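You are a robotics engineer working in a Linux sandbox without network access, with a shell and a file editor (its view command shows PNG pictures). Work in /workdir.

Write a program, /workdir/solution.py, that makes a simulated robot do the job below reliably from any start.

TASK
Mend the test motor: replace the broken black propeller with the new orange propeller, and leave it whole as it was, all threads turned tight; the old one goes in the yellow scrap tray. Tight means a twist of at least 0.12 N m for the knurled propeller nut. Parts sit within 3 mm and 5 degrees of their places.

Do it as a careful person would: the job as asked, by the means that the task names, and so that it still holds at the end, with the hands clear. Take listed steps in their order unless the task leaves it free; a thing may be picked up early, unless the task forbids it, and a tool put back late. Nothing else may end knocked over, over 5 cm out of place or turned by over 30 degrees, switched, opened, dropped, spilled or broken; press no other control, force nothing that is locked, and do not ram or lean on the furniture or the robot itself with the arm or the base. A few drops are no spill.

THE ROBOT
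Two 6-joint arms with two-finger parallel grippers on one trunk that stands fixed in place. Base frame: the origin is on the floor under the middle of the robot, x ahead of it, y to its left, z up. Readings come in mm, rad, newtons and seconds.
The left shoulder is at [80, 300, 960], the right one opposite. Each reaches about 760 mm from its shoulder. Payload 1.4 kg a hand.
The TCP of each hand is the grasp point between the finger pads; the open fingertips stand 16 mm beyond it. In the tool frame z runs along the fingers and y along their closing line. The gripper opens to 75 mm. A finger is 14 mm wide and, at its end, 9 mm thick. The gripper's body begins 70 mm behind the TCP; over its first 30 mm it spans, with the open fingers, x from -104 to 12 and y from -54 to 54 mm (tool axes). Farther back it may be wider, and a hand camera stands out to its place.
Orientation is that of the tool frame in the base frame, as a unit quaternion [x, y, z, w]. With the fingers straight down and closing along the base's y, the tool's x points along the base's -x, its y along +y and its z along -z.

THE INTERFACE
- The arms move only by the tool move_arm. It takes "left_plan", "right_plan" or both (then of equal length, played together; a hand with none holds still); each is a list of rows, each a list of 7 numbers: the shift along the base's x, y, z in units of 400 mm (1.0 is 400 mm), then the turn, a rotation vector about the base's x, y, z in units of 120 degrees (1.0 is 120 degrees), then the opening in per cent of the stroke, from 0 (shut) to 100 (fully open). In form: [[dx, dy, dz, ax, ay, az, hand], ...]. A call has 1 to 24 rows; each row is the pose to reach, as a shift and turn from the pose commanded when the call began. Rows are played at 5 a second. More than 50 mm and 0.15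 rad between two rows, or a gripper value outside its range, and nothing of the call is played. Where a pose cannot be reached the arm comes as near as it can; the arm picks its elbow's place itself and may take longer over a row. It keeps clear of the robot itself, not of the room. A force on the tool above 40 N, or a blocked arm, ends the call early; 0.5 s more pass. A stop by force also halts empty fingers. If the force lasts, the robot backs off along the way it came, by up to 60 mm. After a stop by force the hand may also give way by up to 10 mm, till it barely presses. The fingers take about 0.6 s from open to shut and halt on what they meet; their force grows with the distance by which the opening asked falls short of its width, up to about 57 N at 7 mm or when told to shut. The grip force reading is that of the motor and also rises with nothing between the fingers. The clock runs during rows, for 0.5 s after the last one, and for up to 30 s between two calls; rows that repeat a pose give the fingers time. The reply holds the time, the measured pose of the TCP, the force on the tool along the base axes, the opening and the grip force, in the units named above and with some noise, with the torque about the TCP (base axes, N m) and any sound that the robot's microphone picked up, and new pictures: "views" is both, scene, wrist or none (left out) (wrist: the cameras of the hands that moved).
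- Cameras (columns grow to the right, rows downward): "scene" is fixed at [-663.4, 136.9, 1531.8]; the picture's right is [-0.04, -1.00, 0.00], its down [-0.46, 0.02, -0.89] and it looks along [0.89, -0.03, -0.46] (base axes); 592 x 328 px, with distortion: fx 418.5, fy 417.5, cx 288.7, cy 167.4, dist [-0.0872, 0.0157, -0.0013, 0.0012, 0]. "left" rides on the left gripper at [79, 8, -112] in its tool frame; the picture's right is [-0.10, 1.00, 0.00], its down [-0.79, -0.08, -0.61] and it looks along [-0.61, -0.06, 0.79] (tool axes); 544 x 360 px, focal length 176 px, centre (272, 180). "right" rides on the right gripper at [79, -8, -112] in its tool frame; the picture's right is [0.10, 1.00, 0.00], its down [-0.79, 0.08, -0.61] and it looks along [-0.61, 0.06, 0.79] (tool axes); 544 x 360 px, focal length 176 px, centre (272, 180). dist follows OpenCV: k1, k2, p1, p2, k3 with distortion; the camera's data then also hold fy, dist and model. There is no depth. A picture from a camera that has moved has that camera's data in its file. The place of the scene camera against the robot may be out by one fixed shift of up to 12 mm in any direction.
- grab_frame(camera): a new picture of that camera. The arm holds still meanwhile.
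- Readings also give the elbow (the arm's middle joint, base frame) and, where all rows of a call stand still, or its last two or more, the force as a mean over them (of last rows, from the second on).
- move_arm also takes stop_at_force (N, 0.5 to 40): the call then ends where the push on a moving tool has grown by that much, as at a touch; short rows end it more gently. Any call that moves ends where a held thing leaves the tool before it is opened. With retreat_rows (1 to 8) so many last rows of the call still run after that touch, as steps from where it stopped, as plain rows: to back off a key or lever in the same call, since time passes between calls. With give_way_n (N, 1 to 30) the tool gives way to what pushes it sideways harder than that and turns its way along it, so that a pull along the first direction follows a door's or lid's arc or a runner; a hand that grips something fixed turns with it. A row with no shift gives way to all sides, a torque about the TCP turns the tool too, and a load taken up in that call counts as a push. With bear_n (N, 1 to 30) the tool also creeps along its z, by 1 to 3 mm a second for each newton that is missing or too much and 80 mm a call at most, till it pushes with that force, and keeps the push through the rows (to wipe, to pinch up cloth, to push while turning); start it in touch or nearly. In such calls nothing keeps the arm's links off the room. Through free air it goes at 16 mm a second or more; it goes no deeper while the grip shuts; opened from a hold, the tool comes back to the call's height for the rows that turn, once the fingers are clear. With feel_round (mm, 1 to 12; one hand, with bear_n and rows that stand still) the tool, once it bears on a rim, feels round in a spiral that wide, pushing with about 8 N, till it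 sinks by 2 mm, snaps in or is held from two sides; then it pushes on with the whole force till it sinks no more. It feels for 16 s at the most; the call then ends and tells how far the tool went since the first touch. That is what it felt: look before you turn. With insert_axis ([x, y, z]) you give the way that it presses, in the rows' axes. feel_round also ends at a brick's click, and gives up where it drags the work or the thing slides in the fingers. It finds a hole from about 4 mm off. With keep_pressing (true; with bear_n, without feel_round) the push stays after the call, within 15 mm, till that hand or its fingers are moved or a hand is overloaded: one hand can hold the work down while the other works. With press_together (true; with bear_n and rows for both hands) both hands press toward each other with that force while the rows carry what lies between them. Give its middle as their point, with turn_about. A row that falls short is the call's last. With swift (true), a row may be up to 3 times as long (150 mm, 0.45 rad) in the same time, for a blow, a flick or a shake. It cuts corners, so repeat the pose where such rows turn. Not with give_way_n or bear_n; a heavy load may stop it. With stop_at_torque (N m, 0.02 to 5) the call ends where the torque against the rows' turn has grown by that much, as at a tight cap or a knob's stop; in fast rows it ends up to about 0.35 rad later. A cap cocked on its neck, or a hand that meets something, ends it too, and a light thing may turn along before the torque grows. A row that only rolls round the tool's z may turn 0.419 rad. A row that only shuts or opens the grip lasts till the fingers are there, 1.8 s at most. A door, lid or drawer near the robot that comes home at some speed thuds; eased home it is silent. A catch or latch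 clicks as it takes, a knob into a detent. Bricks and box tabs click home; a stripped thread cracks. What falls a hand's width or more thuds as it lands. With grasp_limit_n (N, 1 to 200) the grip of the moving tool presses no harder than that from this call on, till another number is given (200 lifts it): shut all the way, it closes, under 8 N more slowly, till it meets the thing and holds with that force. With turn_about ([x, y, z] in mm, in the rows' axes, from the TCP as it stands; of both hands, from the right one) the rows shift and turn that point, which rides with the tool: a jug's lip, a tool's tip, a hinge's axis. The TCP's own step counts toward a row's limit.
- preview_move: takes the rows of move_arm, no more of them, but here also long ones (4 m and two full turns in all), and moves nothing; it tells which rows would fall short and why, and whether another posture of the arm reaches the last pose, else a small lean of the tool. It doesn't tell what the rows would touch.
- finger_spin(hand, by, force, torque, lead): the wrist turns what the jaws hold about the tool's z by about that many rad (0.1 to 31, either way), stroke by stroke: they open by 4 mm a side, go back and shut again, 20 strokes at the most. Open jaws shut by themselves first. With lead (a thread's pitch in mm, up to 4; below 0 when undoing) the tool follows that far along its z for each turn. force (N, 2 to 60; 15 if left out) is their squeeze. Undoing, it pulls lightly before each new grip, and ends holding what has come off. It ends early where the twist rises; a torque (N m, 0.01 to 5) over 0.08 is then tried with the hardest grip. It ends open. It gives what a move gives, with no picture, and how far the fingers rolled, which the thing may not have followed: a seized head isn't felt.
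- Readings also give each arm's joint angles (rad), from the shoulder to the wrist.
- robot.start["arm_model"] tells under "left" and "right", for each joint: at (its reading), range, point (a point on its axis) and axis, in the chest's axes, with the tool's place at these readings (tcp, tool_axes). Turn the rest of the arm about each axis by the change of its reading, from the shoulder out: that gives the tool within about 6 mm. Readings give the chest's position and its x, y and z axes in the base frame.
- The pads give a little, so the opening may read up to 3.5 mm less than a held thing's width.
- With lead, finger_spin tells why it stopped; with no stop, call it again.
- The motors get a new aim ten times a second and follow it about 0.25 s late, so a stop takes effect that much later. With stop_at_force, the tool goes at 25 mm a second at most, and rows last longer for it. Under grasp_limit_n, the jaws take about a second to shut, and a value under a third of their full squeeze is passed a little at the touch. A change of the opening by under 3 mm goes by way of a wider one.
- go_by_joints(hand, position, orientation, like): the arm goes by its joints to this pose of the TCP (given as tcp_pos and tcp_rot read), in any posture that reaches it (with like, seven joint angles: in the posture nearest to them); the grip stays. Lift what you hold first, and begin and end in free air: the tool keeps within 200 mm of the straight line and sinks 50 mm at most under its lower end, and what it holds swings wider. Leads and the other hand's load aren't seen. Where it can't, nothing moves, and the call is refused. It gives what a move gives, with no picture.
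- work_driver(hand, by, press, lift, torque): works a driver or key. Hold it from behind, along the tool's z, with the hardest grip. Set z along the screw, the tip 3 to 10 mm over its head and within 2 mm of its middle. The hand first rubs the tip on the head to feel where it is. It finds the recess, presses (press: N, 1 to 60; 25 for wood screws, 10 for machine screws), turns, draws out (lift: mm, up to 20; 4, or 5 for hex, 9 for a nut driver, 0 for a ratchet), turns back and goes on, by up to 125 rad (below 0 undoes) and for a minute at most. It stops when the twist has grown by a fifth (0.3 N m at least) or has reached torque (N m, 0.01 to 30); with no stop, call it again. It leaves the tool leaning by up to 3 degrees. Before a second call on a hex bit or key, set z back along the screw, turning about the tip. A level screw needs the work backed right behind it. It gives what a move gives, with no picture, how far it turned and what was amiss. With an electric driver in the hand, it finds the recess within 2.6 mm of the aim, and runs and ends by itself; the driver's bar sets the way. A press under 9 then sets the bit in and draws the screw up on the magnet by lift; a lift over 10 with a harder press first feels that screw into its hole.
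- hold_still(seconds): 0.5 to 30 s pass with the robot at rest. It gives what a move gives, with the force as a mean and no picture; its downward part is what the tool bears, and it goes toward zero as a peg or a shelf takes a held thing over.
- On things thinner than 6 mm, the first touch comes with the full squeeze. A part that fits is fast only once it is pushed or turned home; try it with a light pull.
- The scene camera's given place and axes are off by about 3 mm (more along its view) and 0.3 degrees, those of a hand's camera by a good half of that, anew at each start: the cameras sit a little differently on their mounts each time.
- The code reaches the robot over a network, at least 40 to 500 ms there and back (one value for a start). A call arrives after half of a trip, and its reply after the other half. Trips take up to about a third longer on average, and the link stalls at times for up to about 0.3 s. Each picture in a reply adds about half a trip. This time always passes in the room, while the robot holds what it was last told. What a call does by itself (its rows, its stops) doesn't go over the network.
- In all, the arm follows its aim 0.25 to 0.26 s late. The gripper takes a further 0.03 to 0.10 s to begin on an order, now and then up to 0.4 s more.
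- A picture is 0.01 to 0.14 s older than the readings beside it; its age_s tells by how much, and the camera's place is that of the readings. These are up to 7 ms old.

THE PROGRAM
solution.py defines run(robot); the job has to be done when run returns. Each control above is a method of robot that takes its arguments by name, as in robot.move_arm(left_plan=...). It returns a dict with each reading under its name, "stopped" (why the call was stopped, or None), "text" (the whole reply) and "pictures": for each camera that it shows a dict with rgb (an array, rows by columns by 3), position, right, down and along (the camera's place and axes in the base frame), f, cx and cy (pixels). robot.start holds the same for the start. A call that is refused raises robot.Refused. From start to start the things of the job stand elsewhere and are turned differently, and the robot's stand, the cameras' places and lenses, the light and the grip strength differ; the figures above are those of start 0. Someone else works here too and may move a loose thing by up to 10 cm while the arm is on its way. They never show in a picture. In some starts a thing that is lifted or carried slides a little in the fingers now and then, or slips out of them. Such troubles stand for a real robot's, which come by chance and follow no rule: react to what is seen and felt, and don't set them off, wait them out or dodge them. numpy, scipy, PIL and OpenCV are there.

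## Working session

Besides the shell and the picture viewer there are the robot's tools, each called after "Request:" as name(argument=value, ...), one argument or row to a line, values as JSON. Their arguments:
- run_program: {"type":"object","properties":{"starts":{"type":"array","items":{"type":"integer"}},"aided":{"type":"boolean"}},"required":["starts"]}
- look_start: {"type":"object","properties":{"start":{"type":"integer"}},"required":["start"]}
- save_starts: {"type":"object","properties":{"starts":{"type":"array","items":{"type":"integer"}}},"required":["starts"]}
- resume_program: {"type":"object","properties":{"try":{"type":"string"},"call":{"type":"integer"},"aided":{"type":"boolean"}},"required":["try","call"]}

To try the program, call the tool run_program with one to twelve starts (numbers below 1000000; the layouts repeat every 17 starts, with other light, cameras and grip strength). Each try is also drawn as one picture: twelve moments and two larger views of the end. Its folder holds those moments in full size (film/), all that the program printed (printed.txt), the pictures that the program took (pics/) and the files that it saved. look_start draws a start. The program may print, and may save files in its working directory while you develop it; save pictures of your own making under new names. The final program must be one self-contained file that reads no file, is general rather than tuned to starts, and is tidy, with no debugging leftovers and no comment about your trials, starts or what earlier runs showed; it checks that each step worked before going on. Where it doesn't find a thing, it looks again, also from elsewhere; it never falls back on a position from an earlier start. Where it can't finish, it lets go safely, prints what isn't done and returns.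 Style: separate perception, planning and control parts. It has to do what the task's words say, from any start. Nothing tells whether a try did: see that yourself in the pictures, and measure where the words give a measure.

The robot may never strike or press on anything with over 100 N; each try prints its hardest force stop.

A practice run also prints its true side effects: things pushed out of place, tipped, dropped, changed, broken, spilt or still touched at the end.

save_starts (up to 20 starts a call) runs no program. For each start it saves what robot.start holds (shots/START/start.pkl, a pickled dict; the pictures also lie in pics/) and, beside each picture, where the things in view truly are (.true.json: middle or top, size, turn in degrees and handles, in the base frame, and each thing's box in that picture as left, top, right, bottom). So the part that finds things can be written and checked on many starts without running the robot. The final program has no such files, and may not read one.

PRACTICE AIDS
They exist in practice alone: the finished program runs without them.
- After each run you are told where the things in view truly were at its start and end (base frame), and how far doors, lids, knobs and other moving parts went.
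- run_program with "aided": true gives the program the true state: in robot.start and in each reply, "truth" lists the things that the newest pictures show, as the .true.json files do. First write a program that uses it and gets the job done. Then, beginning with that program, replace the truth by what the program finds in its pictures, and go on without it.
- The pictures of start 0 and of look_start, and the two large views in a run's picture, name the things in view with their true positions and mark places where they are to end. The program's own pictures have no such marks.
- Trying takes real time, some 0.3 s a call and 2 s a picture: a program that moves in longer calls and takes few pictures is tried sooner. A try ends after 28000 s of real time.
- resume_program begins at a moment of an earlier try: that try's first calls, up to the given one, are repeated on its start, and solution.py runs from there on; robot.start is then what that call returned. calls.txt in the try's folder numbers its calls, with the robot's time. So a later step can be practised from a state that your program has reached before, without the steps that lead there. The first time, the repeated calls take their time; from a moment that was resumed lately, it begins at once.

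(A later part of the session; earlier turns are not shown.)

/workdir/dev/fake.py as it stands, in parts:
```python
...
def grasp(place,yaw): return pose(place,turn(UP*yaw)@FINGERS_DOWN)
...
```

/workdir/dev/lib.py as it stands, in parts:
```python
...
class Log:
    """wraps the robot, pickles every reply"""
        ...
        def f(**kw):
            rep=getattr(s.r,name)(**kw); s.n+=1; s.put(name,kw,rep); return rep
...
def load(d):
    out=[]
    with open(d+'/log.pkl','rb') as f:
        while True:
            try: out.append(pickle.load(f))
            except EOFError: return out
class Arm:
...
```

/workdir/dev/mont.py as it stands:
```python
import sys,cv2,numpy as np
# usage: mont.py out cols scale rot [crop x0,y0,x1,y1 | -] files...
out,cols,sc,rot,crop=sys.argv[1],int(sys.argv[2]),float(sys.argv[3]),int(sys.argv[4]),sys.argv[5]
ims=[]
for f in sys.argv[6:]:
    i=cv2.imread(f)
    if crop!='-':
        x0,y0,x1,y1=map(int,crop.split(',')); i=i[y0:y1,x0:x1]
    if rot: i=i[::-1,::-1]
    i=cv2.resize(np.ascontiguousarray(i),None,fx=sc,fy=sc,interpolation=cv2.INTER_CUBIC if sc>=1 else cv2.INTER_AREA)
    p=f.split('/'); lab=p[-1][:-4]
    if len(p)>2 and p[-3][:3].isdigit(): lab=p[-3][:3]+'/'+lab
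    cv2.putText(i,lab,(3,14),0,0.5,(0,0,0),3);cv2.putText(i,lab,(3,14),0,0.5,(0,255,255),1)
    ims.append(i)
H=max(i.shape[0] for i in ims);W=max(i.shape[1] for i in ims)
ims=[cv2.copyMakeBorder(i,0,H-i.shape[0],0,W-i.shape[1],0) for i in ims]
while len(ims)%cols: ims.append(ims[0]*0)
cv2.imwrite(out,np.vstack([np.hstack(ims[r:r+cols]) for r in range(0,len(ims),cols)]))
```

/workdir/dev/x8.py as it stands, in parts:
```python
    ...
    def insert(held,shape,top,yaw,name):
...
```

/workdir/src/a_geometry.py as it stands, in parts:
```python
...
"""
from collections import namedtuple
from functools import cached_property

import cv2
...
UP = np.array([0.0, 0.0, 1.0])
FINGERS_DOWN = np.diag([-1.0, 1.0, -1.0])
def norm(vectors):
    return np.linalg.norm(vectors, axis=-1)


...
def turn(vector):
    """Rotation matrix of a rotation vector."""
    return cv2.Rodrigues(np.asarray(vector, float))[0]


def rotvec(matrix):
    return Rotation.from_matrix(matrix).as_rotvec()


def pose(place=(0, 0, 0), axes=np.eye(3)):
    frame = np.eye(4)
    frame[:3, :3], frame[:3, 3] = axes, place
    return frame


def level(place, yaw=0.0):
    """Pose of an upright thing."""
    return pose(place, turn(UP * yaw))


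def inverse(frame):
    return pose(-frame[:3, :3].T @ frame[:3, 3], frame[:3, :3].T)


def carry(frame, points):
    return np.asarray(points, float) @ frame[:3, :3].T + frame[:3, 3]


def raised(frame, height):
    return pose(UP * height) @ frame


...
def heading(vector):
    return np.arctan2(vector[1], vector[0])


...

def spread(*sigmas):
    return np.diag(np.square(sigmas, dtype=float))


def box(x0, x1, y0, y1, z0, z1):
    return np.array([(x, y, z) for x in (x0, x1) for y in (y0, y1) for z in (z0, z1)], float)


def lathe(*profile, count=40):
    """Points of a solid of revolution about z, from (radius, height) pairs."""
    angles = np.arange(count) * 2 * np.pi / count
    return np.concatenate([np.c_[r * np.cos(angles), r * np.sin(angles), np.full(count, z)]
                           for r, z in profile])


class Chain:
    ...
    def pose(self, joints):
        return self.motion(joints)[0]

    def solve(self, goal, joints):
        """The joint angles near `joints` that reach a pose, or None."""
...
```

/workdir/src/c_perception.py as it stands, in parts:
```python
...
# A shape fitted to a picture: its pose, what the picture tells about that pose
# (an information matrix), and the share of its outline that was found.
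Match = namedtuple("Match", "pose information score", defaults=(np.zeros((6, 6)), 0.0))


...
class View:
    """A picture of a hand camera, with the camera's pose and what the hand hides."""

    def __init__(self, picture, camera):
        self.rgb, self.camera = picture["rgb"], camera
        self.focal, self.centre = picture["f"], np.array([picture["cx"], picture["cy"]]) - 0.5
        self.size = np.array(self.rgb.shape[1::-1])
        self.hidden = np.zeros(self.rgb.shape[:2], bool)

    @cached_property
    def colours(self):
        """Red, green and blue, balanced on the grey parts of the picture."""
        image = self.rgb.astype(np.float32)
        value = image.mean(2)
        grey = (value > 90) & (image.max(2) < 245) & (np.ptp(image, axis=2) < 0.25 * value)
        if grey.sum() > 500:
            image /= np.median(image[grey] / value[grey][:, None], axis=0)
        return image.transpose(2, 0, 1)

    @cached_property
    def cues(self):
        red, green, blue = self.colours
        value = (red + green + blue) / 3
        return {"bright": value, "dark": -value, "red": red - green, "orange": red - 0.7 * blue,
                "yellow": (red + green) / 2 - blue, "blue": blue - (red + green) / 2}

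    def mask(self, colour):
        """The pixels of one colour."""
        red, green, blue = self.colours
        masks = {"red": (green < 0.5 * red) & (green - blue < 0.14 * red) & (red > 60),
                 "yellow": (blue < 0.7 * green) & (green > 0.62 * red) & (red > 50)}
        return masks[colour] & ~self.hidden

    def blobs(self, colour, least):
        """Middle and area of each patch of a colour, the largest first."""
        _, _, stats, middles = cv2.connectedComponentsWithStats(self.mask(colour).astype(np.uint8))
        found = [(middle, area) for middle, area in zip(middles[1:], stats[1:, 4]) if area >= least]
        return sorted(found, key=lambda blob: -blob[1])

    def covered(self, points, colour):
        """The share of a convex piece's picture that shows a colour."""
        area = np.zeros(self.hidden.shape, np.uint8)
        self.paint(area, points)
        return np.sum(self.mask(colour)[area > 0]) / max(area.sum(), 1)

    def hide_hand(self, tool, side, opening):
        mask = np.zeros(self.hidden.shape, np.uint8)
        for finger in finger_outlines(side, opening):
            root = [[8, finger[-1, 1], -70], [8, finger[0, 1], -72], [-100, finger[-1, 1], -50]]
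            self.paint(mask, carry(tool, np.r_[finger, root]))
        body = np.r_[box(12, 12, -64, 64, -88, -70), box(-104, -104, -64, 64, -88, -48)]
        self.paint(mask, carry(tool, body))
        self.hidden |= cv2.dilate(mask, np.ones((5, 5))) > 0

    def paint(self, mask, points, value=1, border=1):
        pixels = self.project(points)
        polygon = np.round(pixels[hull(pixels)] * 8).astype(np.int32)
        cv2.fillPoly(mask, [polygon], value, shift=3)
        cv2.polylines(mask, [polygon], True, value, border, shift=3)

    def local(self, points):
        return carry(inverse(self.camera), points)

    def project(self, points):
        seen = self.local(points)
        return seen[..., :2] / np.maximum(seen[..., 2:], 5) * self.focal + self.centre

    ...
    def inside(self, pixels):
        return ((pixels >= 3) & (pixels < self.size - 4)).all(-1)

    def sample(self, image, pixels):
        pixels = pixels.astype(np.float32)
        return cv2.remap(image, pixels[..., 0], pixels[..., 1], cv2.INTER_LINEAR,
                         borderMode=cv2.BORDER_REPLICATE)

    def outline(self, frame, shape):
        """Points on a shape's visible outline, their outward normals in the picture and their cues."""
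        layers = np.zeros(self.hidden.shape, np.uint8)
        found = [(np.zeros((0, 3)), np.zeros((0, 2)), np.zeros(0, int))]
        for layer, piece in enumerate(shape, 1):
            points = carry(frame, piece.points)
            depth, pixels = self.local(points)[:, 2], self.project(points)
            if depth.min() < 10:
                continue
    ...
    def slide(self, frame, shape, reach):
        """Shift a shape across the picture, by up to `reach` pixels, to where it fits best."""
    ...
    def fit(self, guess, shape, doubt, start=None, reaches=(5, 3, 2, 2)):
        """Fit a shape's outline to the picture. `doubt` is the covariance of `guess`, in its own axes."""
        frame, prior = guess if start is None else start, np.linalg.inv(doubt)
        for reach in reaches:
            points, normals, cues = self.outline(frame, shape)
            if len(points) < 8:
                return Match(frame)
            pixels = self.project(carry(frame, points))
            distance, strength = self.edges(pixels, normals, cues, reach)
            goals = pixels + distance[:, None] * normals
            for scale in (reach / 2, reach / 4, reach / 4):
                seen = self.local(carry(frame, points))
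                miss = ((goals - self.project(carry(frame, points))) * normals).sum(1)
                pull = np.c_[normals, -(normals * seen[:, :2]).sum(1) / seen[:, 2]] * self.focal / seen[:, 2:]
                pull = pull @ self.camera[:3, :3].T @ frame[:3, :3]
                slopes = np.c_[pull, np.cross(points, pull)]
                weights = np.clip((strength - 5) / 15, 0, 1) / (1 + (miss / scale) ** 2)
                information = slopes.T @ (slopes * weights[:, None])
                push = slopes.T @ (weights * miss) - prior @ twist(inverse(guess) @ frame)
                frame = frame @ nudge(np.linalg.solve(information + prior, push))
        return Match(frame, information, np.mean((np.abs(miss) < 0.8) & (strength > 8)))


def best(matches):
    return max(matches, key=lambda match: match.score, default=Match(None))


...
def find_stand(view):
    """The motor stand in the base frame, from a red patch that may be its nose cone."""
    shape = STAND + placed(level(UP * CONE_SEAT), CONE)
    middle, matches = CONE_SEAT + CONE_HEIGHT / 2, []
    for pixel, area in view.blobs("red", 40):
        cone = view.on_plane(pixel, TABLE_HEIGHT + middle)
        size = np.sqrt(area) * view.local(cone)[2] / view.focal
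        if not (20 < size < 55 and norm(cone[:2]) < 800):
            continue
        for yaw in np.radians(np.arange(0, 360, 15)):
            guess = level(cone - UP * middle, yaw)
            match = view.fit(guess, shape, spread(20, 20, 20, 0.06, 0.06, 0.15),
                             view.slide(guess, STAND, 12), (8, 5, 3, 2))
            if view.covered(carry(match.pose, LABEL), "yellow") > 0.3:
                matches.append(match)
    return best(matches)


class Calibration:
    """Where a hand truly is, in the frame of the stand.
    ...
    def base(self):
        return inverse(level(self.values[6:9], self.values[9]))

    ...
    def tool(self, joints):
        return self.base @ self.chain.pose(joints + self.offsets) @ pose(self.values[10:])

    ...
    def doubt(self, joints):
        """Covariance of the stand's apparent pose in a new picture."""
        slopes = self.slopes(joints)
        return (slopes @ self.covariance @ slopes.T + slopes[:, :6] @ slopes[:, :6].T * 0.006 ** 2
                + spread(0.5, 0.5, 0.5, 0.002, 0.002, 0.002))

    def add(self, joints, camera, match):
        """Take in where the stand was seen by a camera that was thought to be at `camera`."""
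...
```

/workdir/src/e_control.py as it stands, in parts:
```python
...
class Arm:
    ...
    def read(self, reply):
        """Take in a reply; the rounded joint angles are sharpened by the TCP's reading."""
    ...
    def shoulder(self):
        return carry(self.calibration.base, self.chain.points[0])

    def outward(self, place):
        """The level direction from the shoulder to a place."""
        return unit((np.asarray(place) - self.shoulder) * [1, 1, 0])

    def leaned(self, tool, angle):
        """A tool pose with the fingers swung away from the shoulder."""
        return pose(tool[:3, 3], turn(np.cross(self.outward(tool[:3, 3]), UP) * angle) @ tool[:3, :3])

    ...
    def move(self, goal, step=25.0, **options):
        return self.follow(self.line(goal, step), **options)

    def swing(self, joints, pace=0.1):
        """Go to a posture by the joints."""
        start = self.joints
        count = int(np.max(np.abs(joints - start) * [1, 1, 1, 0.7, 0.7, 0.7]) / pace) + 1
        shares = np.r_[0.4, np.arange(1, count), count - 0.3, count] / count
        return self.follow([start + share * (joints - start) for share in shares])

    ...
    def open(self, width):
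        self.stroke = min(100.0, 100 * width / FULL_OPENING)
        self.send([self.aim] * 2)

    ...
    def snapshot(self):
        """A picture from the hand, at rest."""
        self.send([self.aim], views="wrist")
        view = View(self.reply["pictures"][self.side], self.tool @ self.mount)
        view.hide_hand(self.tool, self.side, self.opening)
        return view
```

View /workdir/start0/pics/000_scene.png

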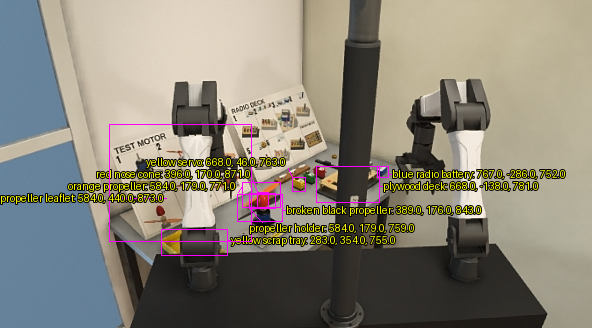

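```bash
cd /workdir; ls runs/012_start14/pics | grep png | head -50 | tr '\n' ' '; echo; ls runs/011_start14/pics | grep png | tr '\n' ' '; echo;  ls runs/011_start4/pics | grep png | tr '\n' ' '; echo; ls runs/023_start14/pics | grep png | tr '\n' ' '; echo; ls runs/010_start9/pics | grep png | tr '\n' ' '; python3 -c "
import json;d=json.load(open('shots/9/pics/000_scene.true.json'));
for t in (d if isinstance(d,list) else d['things']): print(t)" 2>&1 | cut -c1-300
```

```text
000_left.png 000_right.png 000_scene.png 003_left.png 007_right.png 010_right.png 012_right.png 016_right.png 019_right.png 022_right.png 035_right.png 039_right.png 046_right.png 053_right.png 056_right.png 107_right.png 146_right.png 180_right.png 182_right.png 184_right.png 186_right.png 188_right.png 192_right.png 198_right.png 202_right.png 205_right.png 208_right.png 211_right.png 219_right.png 
000_left.png 000_right.png 000_scene.png 003_left.png 007_right.png 010_right.png 012_right.png 016_right.png 019_right.png 022_right.png 
000_left.png 000_right.png 000_scene.png 003_left.png 007_right.png 010_left.png 013_left.png 017_left.png 020_left.png 023_left.png 032_left.png 036_left.png 045_left.png 051_left.png 057_left.png 063_left.png 077_left.png 083_left.png 089_left.png 095_left.png 101_left.png 107_left.png 113_left.png 119_left.png 127_left.png 133_left.png 
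276_right.png 277_right.png 279_right.png 288_right.png 294_right.png 296_right.png 304_right.png 308_right.png 310_right.png 316_right.png 359_right.png 402_right.png 455_right.png 
000_left.png 000_right.png 000_scene.png 001_left.png 001_right.png {'name': 'orange propeller', 'centre': [553.0, -89.0, 771.0], 'size': [203.0, 19.0, 11.0], 'yaw': -112.0, 'tilt': 0, 'foot_top_z': [766.0, 777.0], 'box': [249, 138, 298, 161]}
{'name': 'red nose cone', 'centre': [400.0, 40.0, 871.0], 'size': [35.0, 33.0, 42.0], 'yaw': -90.0, 'tilt': 0, 'foot_top_z': [850.0, 892.0], 'box': [292, 153, 305, 169]}
{'name': 'broken black propeller', 'centre': [400.0, 50.0, 843.0], 'size': [184.0, 19.0, 11.0], 'yaw': -90.0, 'tilt': 0, 'foot_top_z': [838.0, 849.0], 'box': [283, 151, 311, 187]}
{'name': 'scrap tray', 'top': [450.0, 250.0, 744.0], 'size': [94.0, 244.0], 'yaw': -90.0}
{'name': 'plywood deck', 'centre': [375.0, -370.0, 781.0], 'size': [224.0, 130.0, 82.0], 'yaw': -90.0, 'tilt': 0, 'foot_top_z': [740.0, 822.0], 'box': [349, 100, 379, 141]}
{'name': 'yellow scrap tray', 'centre': [450.0, 250.0, 755.0], 'size': [100.0, 250.0, 30.0], 'yaw': -90.0, 'tilt': 0, 'foot_top_z': [740.0, 770.0], 'box': [199, 209, 295, 263]}
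{'name': 'green servo', 'centre': [505.0, -300.0, 763.0], 'size': [20.0, 54.0, 46.0], 'yaw': -88.0, 'tilt': 0, 'foot_top_z': [740.0, 786.0]}
{'name': 'yellow servo', 'centre': [505.0, -240.0, 763.0], 'size': [20.0, 54.0, 46.0], 'yaw': -93.0, 'tilt': 0, 'foot_top_z': [740.0, 786.0], 'box': [298, 127, 307, 139]}
{'name': 'red servo', 'centre': [505.0, -360.0, 763.0], 'size': [20.0, 54.0, 46.0], 'yaw': -86.0, 'tilt': 0, 'foot_top_z': [740.0, 786.0]}
{'name': 'white servo horn', 'centre': [590.0, -300.0, 757.0], 'size': [36.0, 12.0, 10.0], 'yaw': -90.0, 'tilt': 0, 'foot_top_z': [752.0, 761.0]}
{'name': 'white servo horn', 'centre': [590.0, -245.0, 757.0], 'size': [36.0, 12.0, 10.0], 'yaw': -90.0, 'tilt': 0, 'foot_top_z': [752.0, 761.0]}
{'name': 'white servo horn', 'centre': [590.0, -355.0, 757.0], 'size': [36.0, 12.0, 10.0], 'yaw': -90.0, 'tilt': 0, 'foot_top_z': [752.0, 761.0]}
{'name': 'horn holder', 'centre': [590.0, -300.0, 748.0], 'size': [170.0, 36.0, 17.0], 'yaw': -90.0, 'tilt': 0, 'foot_top_z': [740.0, 757.0], 'box': [277, 125, 296, 136]}
{'name': 'black clamp strap', 'centre': [545.0, -460.0, 747.0], 'size': [16.0, 116.0, 14.0], 'yaw': -87.0, 'tilt': 0, 'foot_top_z': [740.0, 754.0]}
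{'name': 'grey receiver', 'centre': [410.0, -545.0, 752.0], 'size': [48.0, 24.0, 24.0], 'yaw': -94.0, 'tilt': 0, 'foot_top_z': [740.0, 764.0], 'box': [355, 96, 366, 105]}
{'name': 'blue radio battery', 'centre': [340.0, -545.0, 752.0], 'size': [48.0, 24.0, 24.0], 'yaw': -85.0, 'tilt': 0, 'foot_top_z': [740.0, 764.0], 'box': [375, 100, 382, 112]}
```

```bash
cd /workdir/runs; python3 ../dev/mont.py ../dev/m.png 3 1 1 - 012_start14/pics/{003_left,007_right,012_right,016_right,019_right,046_right}.png 011_start4/pics/{003_left,007_right,013_left,017_left,020_left,045_left}.png
```

```text
(no output)
```

View /workdir/dev/m.png

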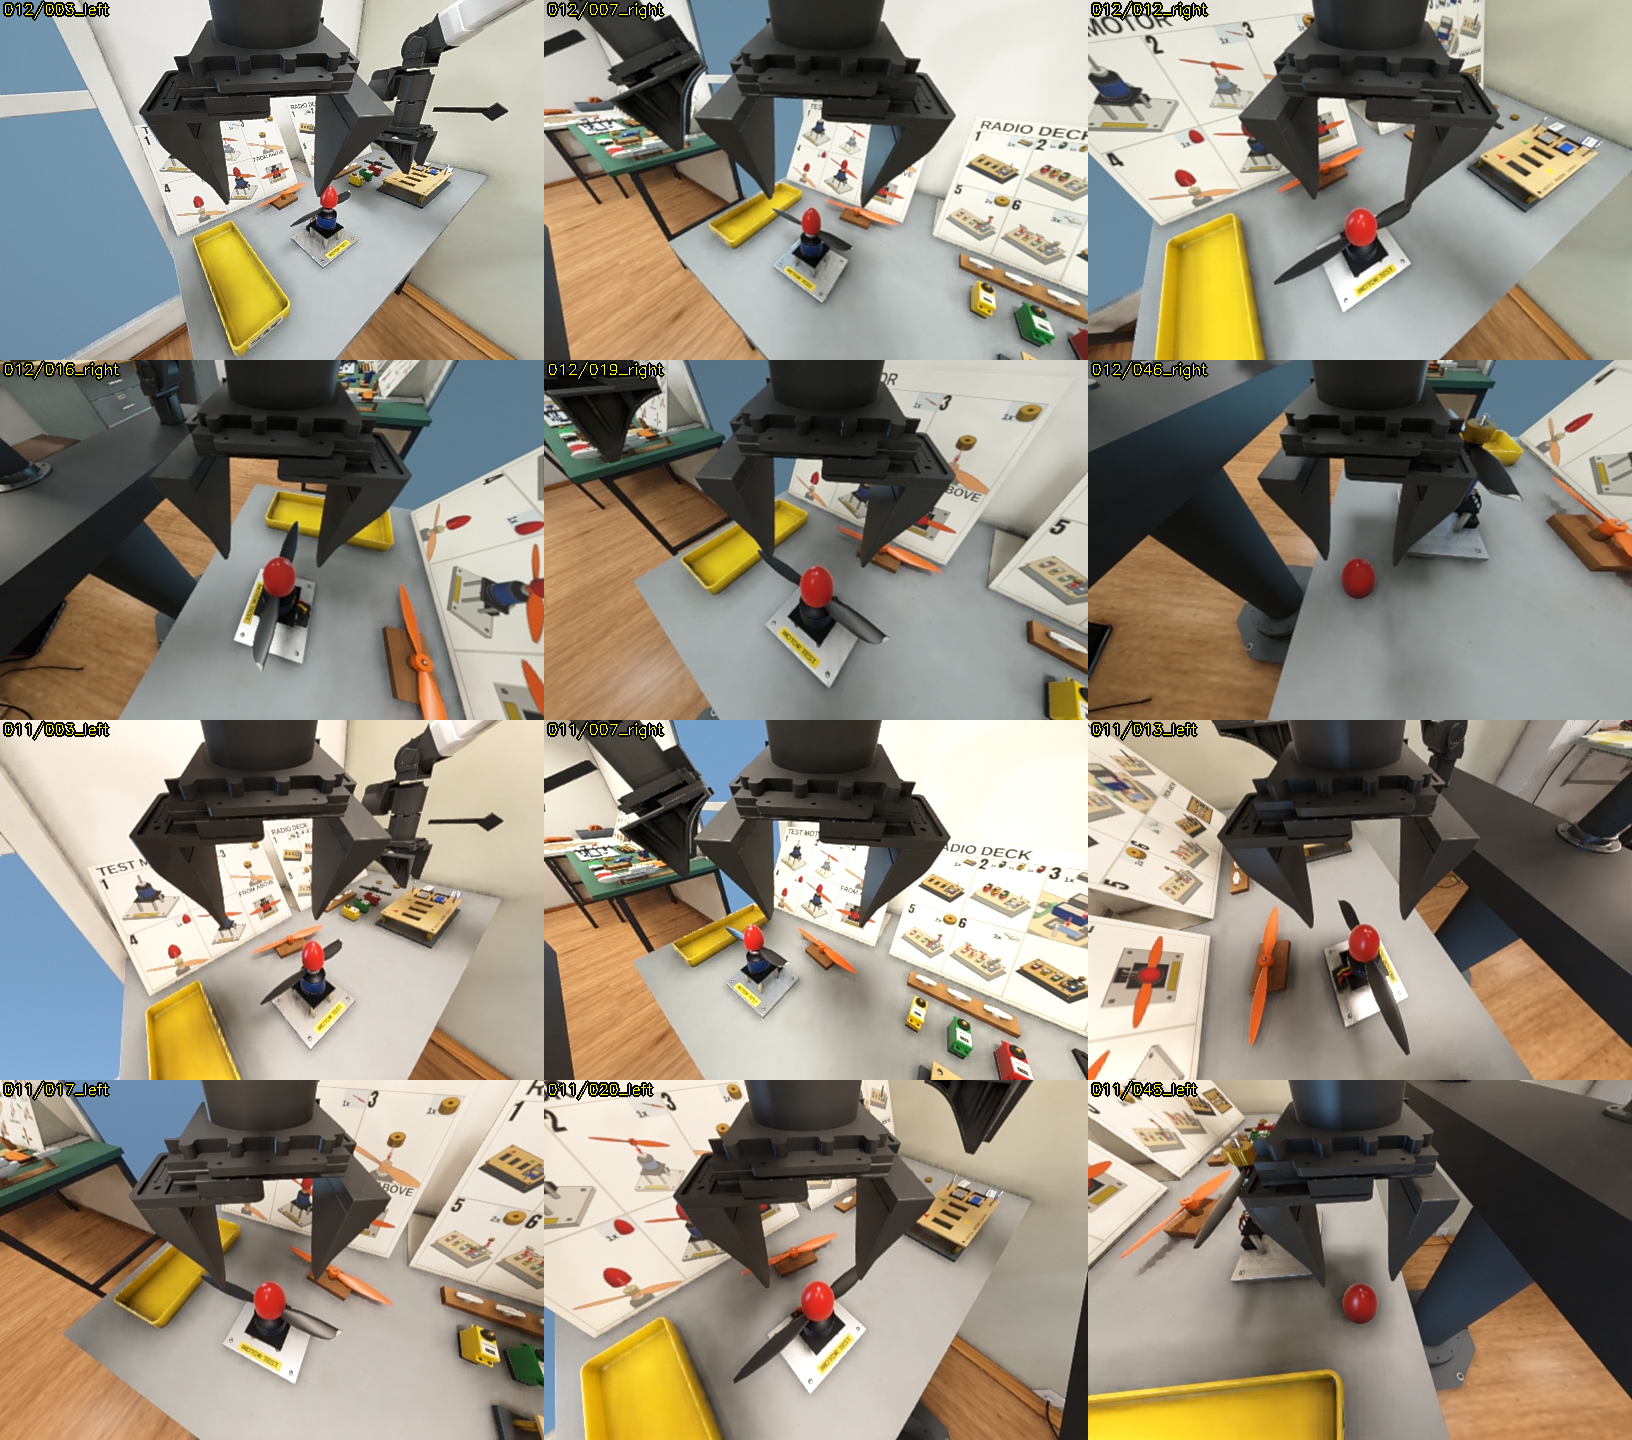

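```bash
cd /workdir; cp -r src dev/src_old; python3 - <<'E'
import re
p='src/a_geometry.py';s=open(p).read()
s=s.replace("from collections import namedtuple\n","from collections import namedtuple\nfrom dataclasses import dataclass\n")
s=s.replace('''def inverse(frame):''','''def grasp(place, yaw):
    """Pose of the tool with the fingers straight down and the hand's bulk toward `yaw`."""
    return pose(place, turn(UP * yaw) @ FINGERS_DOWN)


def inverse(frame):''')
s=s.replace('''def spread(*sigmas):''','''def angle_between(first, second):
    return norm(rotvec(first[:3, :3].T @ second[:3, :3]))


def spread(*sigmas):''')
open(p,'w').write(s)
E
cat > src/b_shapes.py <<'E'


# =============================================================================
# What the things look like
# =============================================================================

# A shape is a list of convex pieces, the later ones in front. `cue` names the
# colour that fades at a piece's outline; a piece without one only hides others.
# A `line` is an open outline, given point by point.
Piece = namedtuple("Piece", "points cue line", defaults=(None, False))


@dataclass(eq=False)
class Part:
    """A loose thing. Its origin is the middle of its underside."""

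    name: str
    shape: list
    colour: str
    period: float = 0.0     # the turn after which it looks the same; 0 if it is round
    width: float = 0.0      # between the fingers
    hold: float = 0.0       # height of the TCP over its underside
    seat: float = 0.0       # height of its underside on the motor

    @cached_property
    def points(self):
        return np.concatenate([piece.points for piece in self.shape])

    @cached_property
    def middle(self):
        return UP * self.points[:, 2].max() / 2


def propeller(cue, short=np.inf):
    """A propeller with its blades along x; the one toward -x may be broken off `short`."""
    stations = np.array([9, 16, 28, 42, 58, 74, 88, 97, 102.3])
    chords = np.array([4.8, 6.3, 8.9, 10.15, 9.87, 8.2, 5.86, 3.77, 2.0])
    pitch = np.interp(stations, [9, 45, 101], [0.51, BLADE_PITCH, 0.2])
    blade = np.concatenate([np.c_[stations, edge * chords * np.cos(pitch), 5.35 + edge * chords * np.sin(pitch)]
                            for edge in (-1, 1)])
    return [Piece(blade, cue), Piece(blade[blade[:, 0] <= short] * [-1, -1, 1], cue),
            Piece(lathe((8.85, 0), (8.85, 11)), cue),
            Piece(box(7, 11, -3, 3, 3, 8)), Piece(box(-11, -7, -3, 3, 3, 8))]


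TABLE_HEIGHT = 740.0
SHAFT_TOP = 128.0
THREAD_PITCH = 1.0
HOLDER_HEIGHT = 26.0
TRAY_FLOOR = 4.0
BLADE_PITCH = 0.32
BLADE_GRIP = np.array([48.0, 0.0, 5.35])
FINGERTIP = 17.0
FULL_OPENING = 75.0

LABEL = Piece(box(-46, -33.5, -34.9, 34.9, 7.3, 7.3), "yellow")
STAND = [
    Piece(box(-50, 50, -60, 60, 7.3, 7.3), "bright"),
    LABEL,
    *[Piece(box(x - 3, x + 3, y - 3, y + 3, 6, 46)) for x in (-22, 22) for y in (-22, 22)],
    Piece(box(-27.3, 27.9, -27.6, 27.6, 44.4, 47.7), "dark"),
    Piece(box(22, 52, -17, 17, 20, 58)),
    Piece(lathe((21, 50), (21, 84), (8, 92))),
    Piece(lathe((11.3, 92), (11.3, 98))),
    Piece(lathe((3.15, 98), (3.15, SHAFT_TOP))),
]
HOLDER = [Piece(box(-40, 40, -25, 25, 0, 12)), Piece(lathe((9, 12), (9, HOLDER_HEIGHT), (3, 39)))]
TRAY_WALLS = [Piece(box(*span, 0, 30)) for span in ((-126, 126, -50, -43), (-126, 126, 43, 50),
                                                    (-126, -120, -50, 50), (120, 126, -50, 50))]

CONE = Part("nose cone", [Piece(lathe((17.3, 0.4), (17.2, 16), (15.3, 24), (12.9, 30), (9.8, 35),
                                      (6.5, 39), (4.1, 41), (0.5, 42)), "red")],
            "red", width=34.5, hold=20.0, seat=110.0)
NUT = Part("nut", [Piece(lathe((10.7, 0), (11.5, 0.8), (11.5, 11.2), (10.7, 12)), "brass")],
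           "brass", width=23.0, hold=19.5, seat=109.0)
OLD = Part("black propeller", propeller("dark", short=80), "dark", 2 * np.pi, width=17.7, hold=18.5, seat=98.0)
NEW = Part("orange propeller", propeller("orange"), "orange", np.pi, width=17.7, hold=18.5, seat=98.0)
TRAY = Part("scrap tray", [Piece(np.concatenate([
    lathe((10, z), count=16) + [x * (length - 10), y * (width - 10), 0]
    for length, width, z in ((125, 45.5, 0), (125.5, 49.6, 30)) for x in (-1, 1) for y in (-1, 1)]), "yellow")],
    "yellow", np.pi)

# The left hand's fingers as its camera sees them when fully open, in the tool frame.
FINGER_OUTLINES = (
    np.array([[6.0, -62.22, -54.78], [6.23, -58.19, -45.98], [6.29, -50.15, -27.28],
              [6.1, -43.95, -10.97], [6.16, -42.4, -0.91], [5.94, -40.88, 8.97],
              [5.2, -40.1, 15.17], [3.08, -39.01, 17.09], [-0.05, -38.53, 16.45],
              [-4.49, -37.6, 13.64], [-17.26, -37.86, 1.67], [-26.92, -37.86, -13.06],
              [-35.49, -37.74, -26.09], [-44.86, -37.57, -41.12]]),
    np.array([[6.39, 60.37, -61.57], [6.22, 59.54, -49.4], [6.03, 51.41, -29.84],
              [6.06, 44.26, -12.79], [5.87, 42.4, -0.93], [5.58, 40.82, 8.84],
              [4.76, 40.45, 15.04], [3.47, 38.61, 17.56], [-0.08, 37.92, 16.66],
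              [-4.01, 37.01, 12.17], [-15.57, 36.77, -2.18], [-21.94, 36.93, -11.89],
              [-27.51, 37.07, -20.5], [-34.87, 37.13, -32.92]]),
)


def finger_outlines(side, opening):
    mirror = [1, 1 if side == "left" else -1, 1]
    return [(points + [0, sign * (opening - FULL_OPENING) / 2, 0]) * mirror
            for points, sign in zip(FINGER_OUTLINES, (-1, 1))]


def hand_points(opening):
    """Points all over the fingers, the hand and its camera, in the tool frame."""
    depths = np.array([FINGERTIP, 11, 3, -6, -16, -26, -34, -42])
    backs = np.interp(-depths, [-FINGERTIP, 6, 26, 42], [-4, -25, -52, -85])
    thicknesses = np.interp(-depths, [-FINGERTIP, 11, 42], [2, 7, 20])
    fingers = [(x, side * (opening / 2 + out), z) for z, back, thickness in zip(depths, backs, thicknesses)
               for x in np.arange(6, back - 5, -10) for out in (0, thickness) for side in (-1, 1)]
    blocks = [np.mgrid[-104:12:9j, -54:54:9j, -88:-48:4j], np.mgrid[-78:-8:6j, -35:35:6j, -160:-100:5j],
              np.mgrid[10:94:7j, -24:24:4j, -132:-102:3j]]
    return np.concatenate([fingers] + [block.reshape(3, -1).T for block in blocks])


def placed(frame, shape):
    return [piece._replace(points=carry(frame, piece.points)) for piece in shape]


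def plain(shape):
    return [piece._replace(cue=None) for piece in shape]
E
python3 - <<'E'
p='/workdir/src/c_perception.py';s=open(p).read()
s=s.replace('''# (an information matrix), and the share of its outline that was found.
Match = namedtuple("Match", "pose information score", defaults=(np.zeros((6, 6)), 0.0))
''','''# (an information matrix), the share of its outline that was found, and in how many points.
Match = namedtuple("Match", "pose information score count", defaults=(np.zeros((6, 6)), 0.0, 0))

# The table round the stand, as a grid of cells.
CELL = 2.0
GRID = np.moveaxis(np.mgrid[-400:400:CELL, -400:400:CELL], 0, -1)
''')
s=s.replace('''"yellow": (red + green) / 2 - blue, "blue": blue - (red + green) / 2}''','''"yellow": (red + green) / 2 - blue, "brass": 0.3 * green - blue}''')
a=s.index('    def mask(self, colour):');b=s.index('    def blobs(')
s=s[:a]+'''    @cached_property
    def masks(self):
        red, green, blue = self.colours
        return {"red": (green < 0.5 * red) & (green - blue < 0.14 * red) & (red > 60),
                "orange": (green < 0.68 * red) & (green - blue > 0.14 * red) & (blue < 0.42 * red) & (red > 110),
                "yellow": (blue < 0.7 * green) & (green > 0.62 * red) & (red > 50),
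                "brass": (blue < 0.7 * green) & (green > 0.62 * red),
                "dark": (red < 90) & (green < 90) & (blue < 100)}

    def mask(self, colour):
        """The pixels of one colour."""
        return self.masks[colour] & ~self.hidden

'''+s[b:]
a=s.index('    def covered(');b=s.index('    def hide_hand(')
s=s[:a]+'''    def covered(self, frame, shape, colour):
        """The share of a shape's picture that shows a colour."""
        area = np.zeros(self.hidden.shape, np.uint8)
        for piece in placed(frame, shape):
            self.paint(area, piece.points)
        return np.sum(self.mask(colour)[area > 0]) / max(area.sum(), 1)

'''+s[b:]
s=s.replace('''    def outline(self, frame, shape):''','''    def from_above(self, image, height):
        """An image laid out on the grid at a height, and the cells that are in sight."""
        points = np.dstack([GRID, np.full(GRID.shape[:2], height)])
        pixels = self.project(points)
        seen = self.inside(pixels) & (self.local(points)[..., 2] > 30)
        seen &= self.sample(self.hidden.astype(np.float32), pixels) == 0
        return self.sample(image.astype(np.float32), pixels), seen

    def outline(self, frame, shape):''')
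s=s.replace('''        return Match(frame, information, np.mean((np.abs(miss) < 0.8) & (strength > 8)))''','''        found = (np.abs(miss) < 0.8) & (strength > 8)
        return Match(frame, information, found.mean(), found.sum())''')
s=s.replace('''    shape = STAND + placed(level(UP * CONE_SEAT), CONE)
    middle, matches = CONE_SEAT + CONE_HEIGHT / 2, []''','''    shape = STAND + placed(level(UP * CONE.seat), CONE.shape)
    middle, matches = CONE.seat + CONE.middle[2], []''')
s=s.replace('view.covered(carry(match.pose, LABEL), "yellow")','view.covered(match.pose, [LABEL], "yellow")')
open(p,'w').write(s)
E
cat > dev/y1.py <<'E'
from core import *
from lib import Log
import contextlib
def look(a,top):
    v=a.snapshot();sh=STAND+top;d=a.calibration.doubt(a.joints)
    m=v.fit(np.eye(4),sh,d)
    if m.score<0.7: m=best([m,v.fit(np.eye(4),sh,d*4,v.slide(np.eye(4),sh,25),(8,5,3,2))])
    if m.score>0.55: a.calibration.add(a.joints,v.camera,m); v.camera=a.tool@a.mount
    print('look %.2f %d'%(m.score,m.count),np.degrees(a.calibration.offsets),a.calibration.values[6:9])
    v.joints=a.joints;return v
def run(robot):
  with open('out.txt','w') as f, contextlib.redirect_stdout(f):
    robot=Log(robot)
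    arms={s:Arm(robot,s) for s in('left','right')};found=[]
    for s,sg in(('left',1),('right',-1)):
        a=arms[s];yaw=-sg*np.radians(30);p=np.r_[a.shoulder[:2],1010]+350*np.array([np.cos(yaw),np.sin(yaw),0])
        a.move(raised(a.tool,60),40);a.swing(a.solve(a.leaned(grasp(p,yaw),np.radians(25))))
        v=a.snapshot();m=find_stand(v);print(s,'survey',m.score,m.count);found.append((m,a,v))
    m=best([f[0] for f in found]);side='left' if m.pose[1,3]>0 else 'right'
    for mm,a,v in found:
        a.calibration=Calibration(a.chain,a.mount,m.pose)
        if a.side!=side: a.swing(a.solve(a.calibration.base@raised(a.chain.pose(a.chain.home),50)))
        elif mm.score>0.7: a.calibration.add(a.joints,v.camera,mm)
    a=arms[side];top=[Piece(box(-10,10,-102,102,99,109))]+placed(level(UP*110),CONE.shape);y0=heading(a.outward([0,0,0]));V=[look(a,top)]
    for yaw,z in((-1.2,190),(1.2,190),(0,180)):
        a.swing(a.solve(grasp([0,0,z],y0+yaw)));V.append(look(a,top))
    pickle.dump(dict(views=[(v.rgb,v.focal,v.centre,v.hidden,v.camera,v.joints) for v in V],arm={k:v for k,v in a.__dict__.items() if k not in('robot','reply')}),open('views.pkl','wb'))
E
cat > solution.py <<'E'
import sys; sys.path.insert(0,'/workdir/dev')
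from y1 import run
E
cd dev && python3 -c "import y1; print(len(y1.hand_points(40)))"
```

```text
756
```

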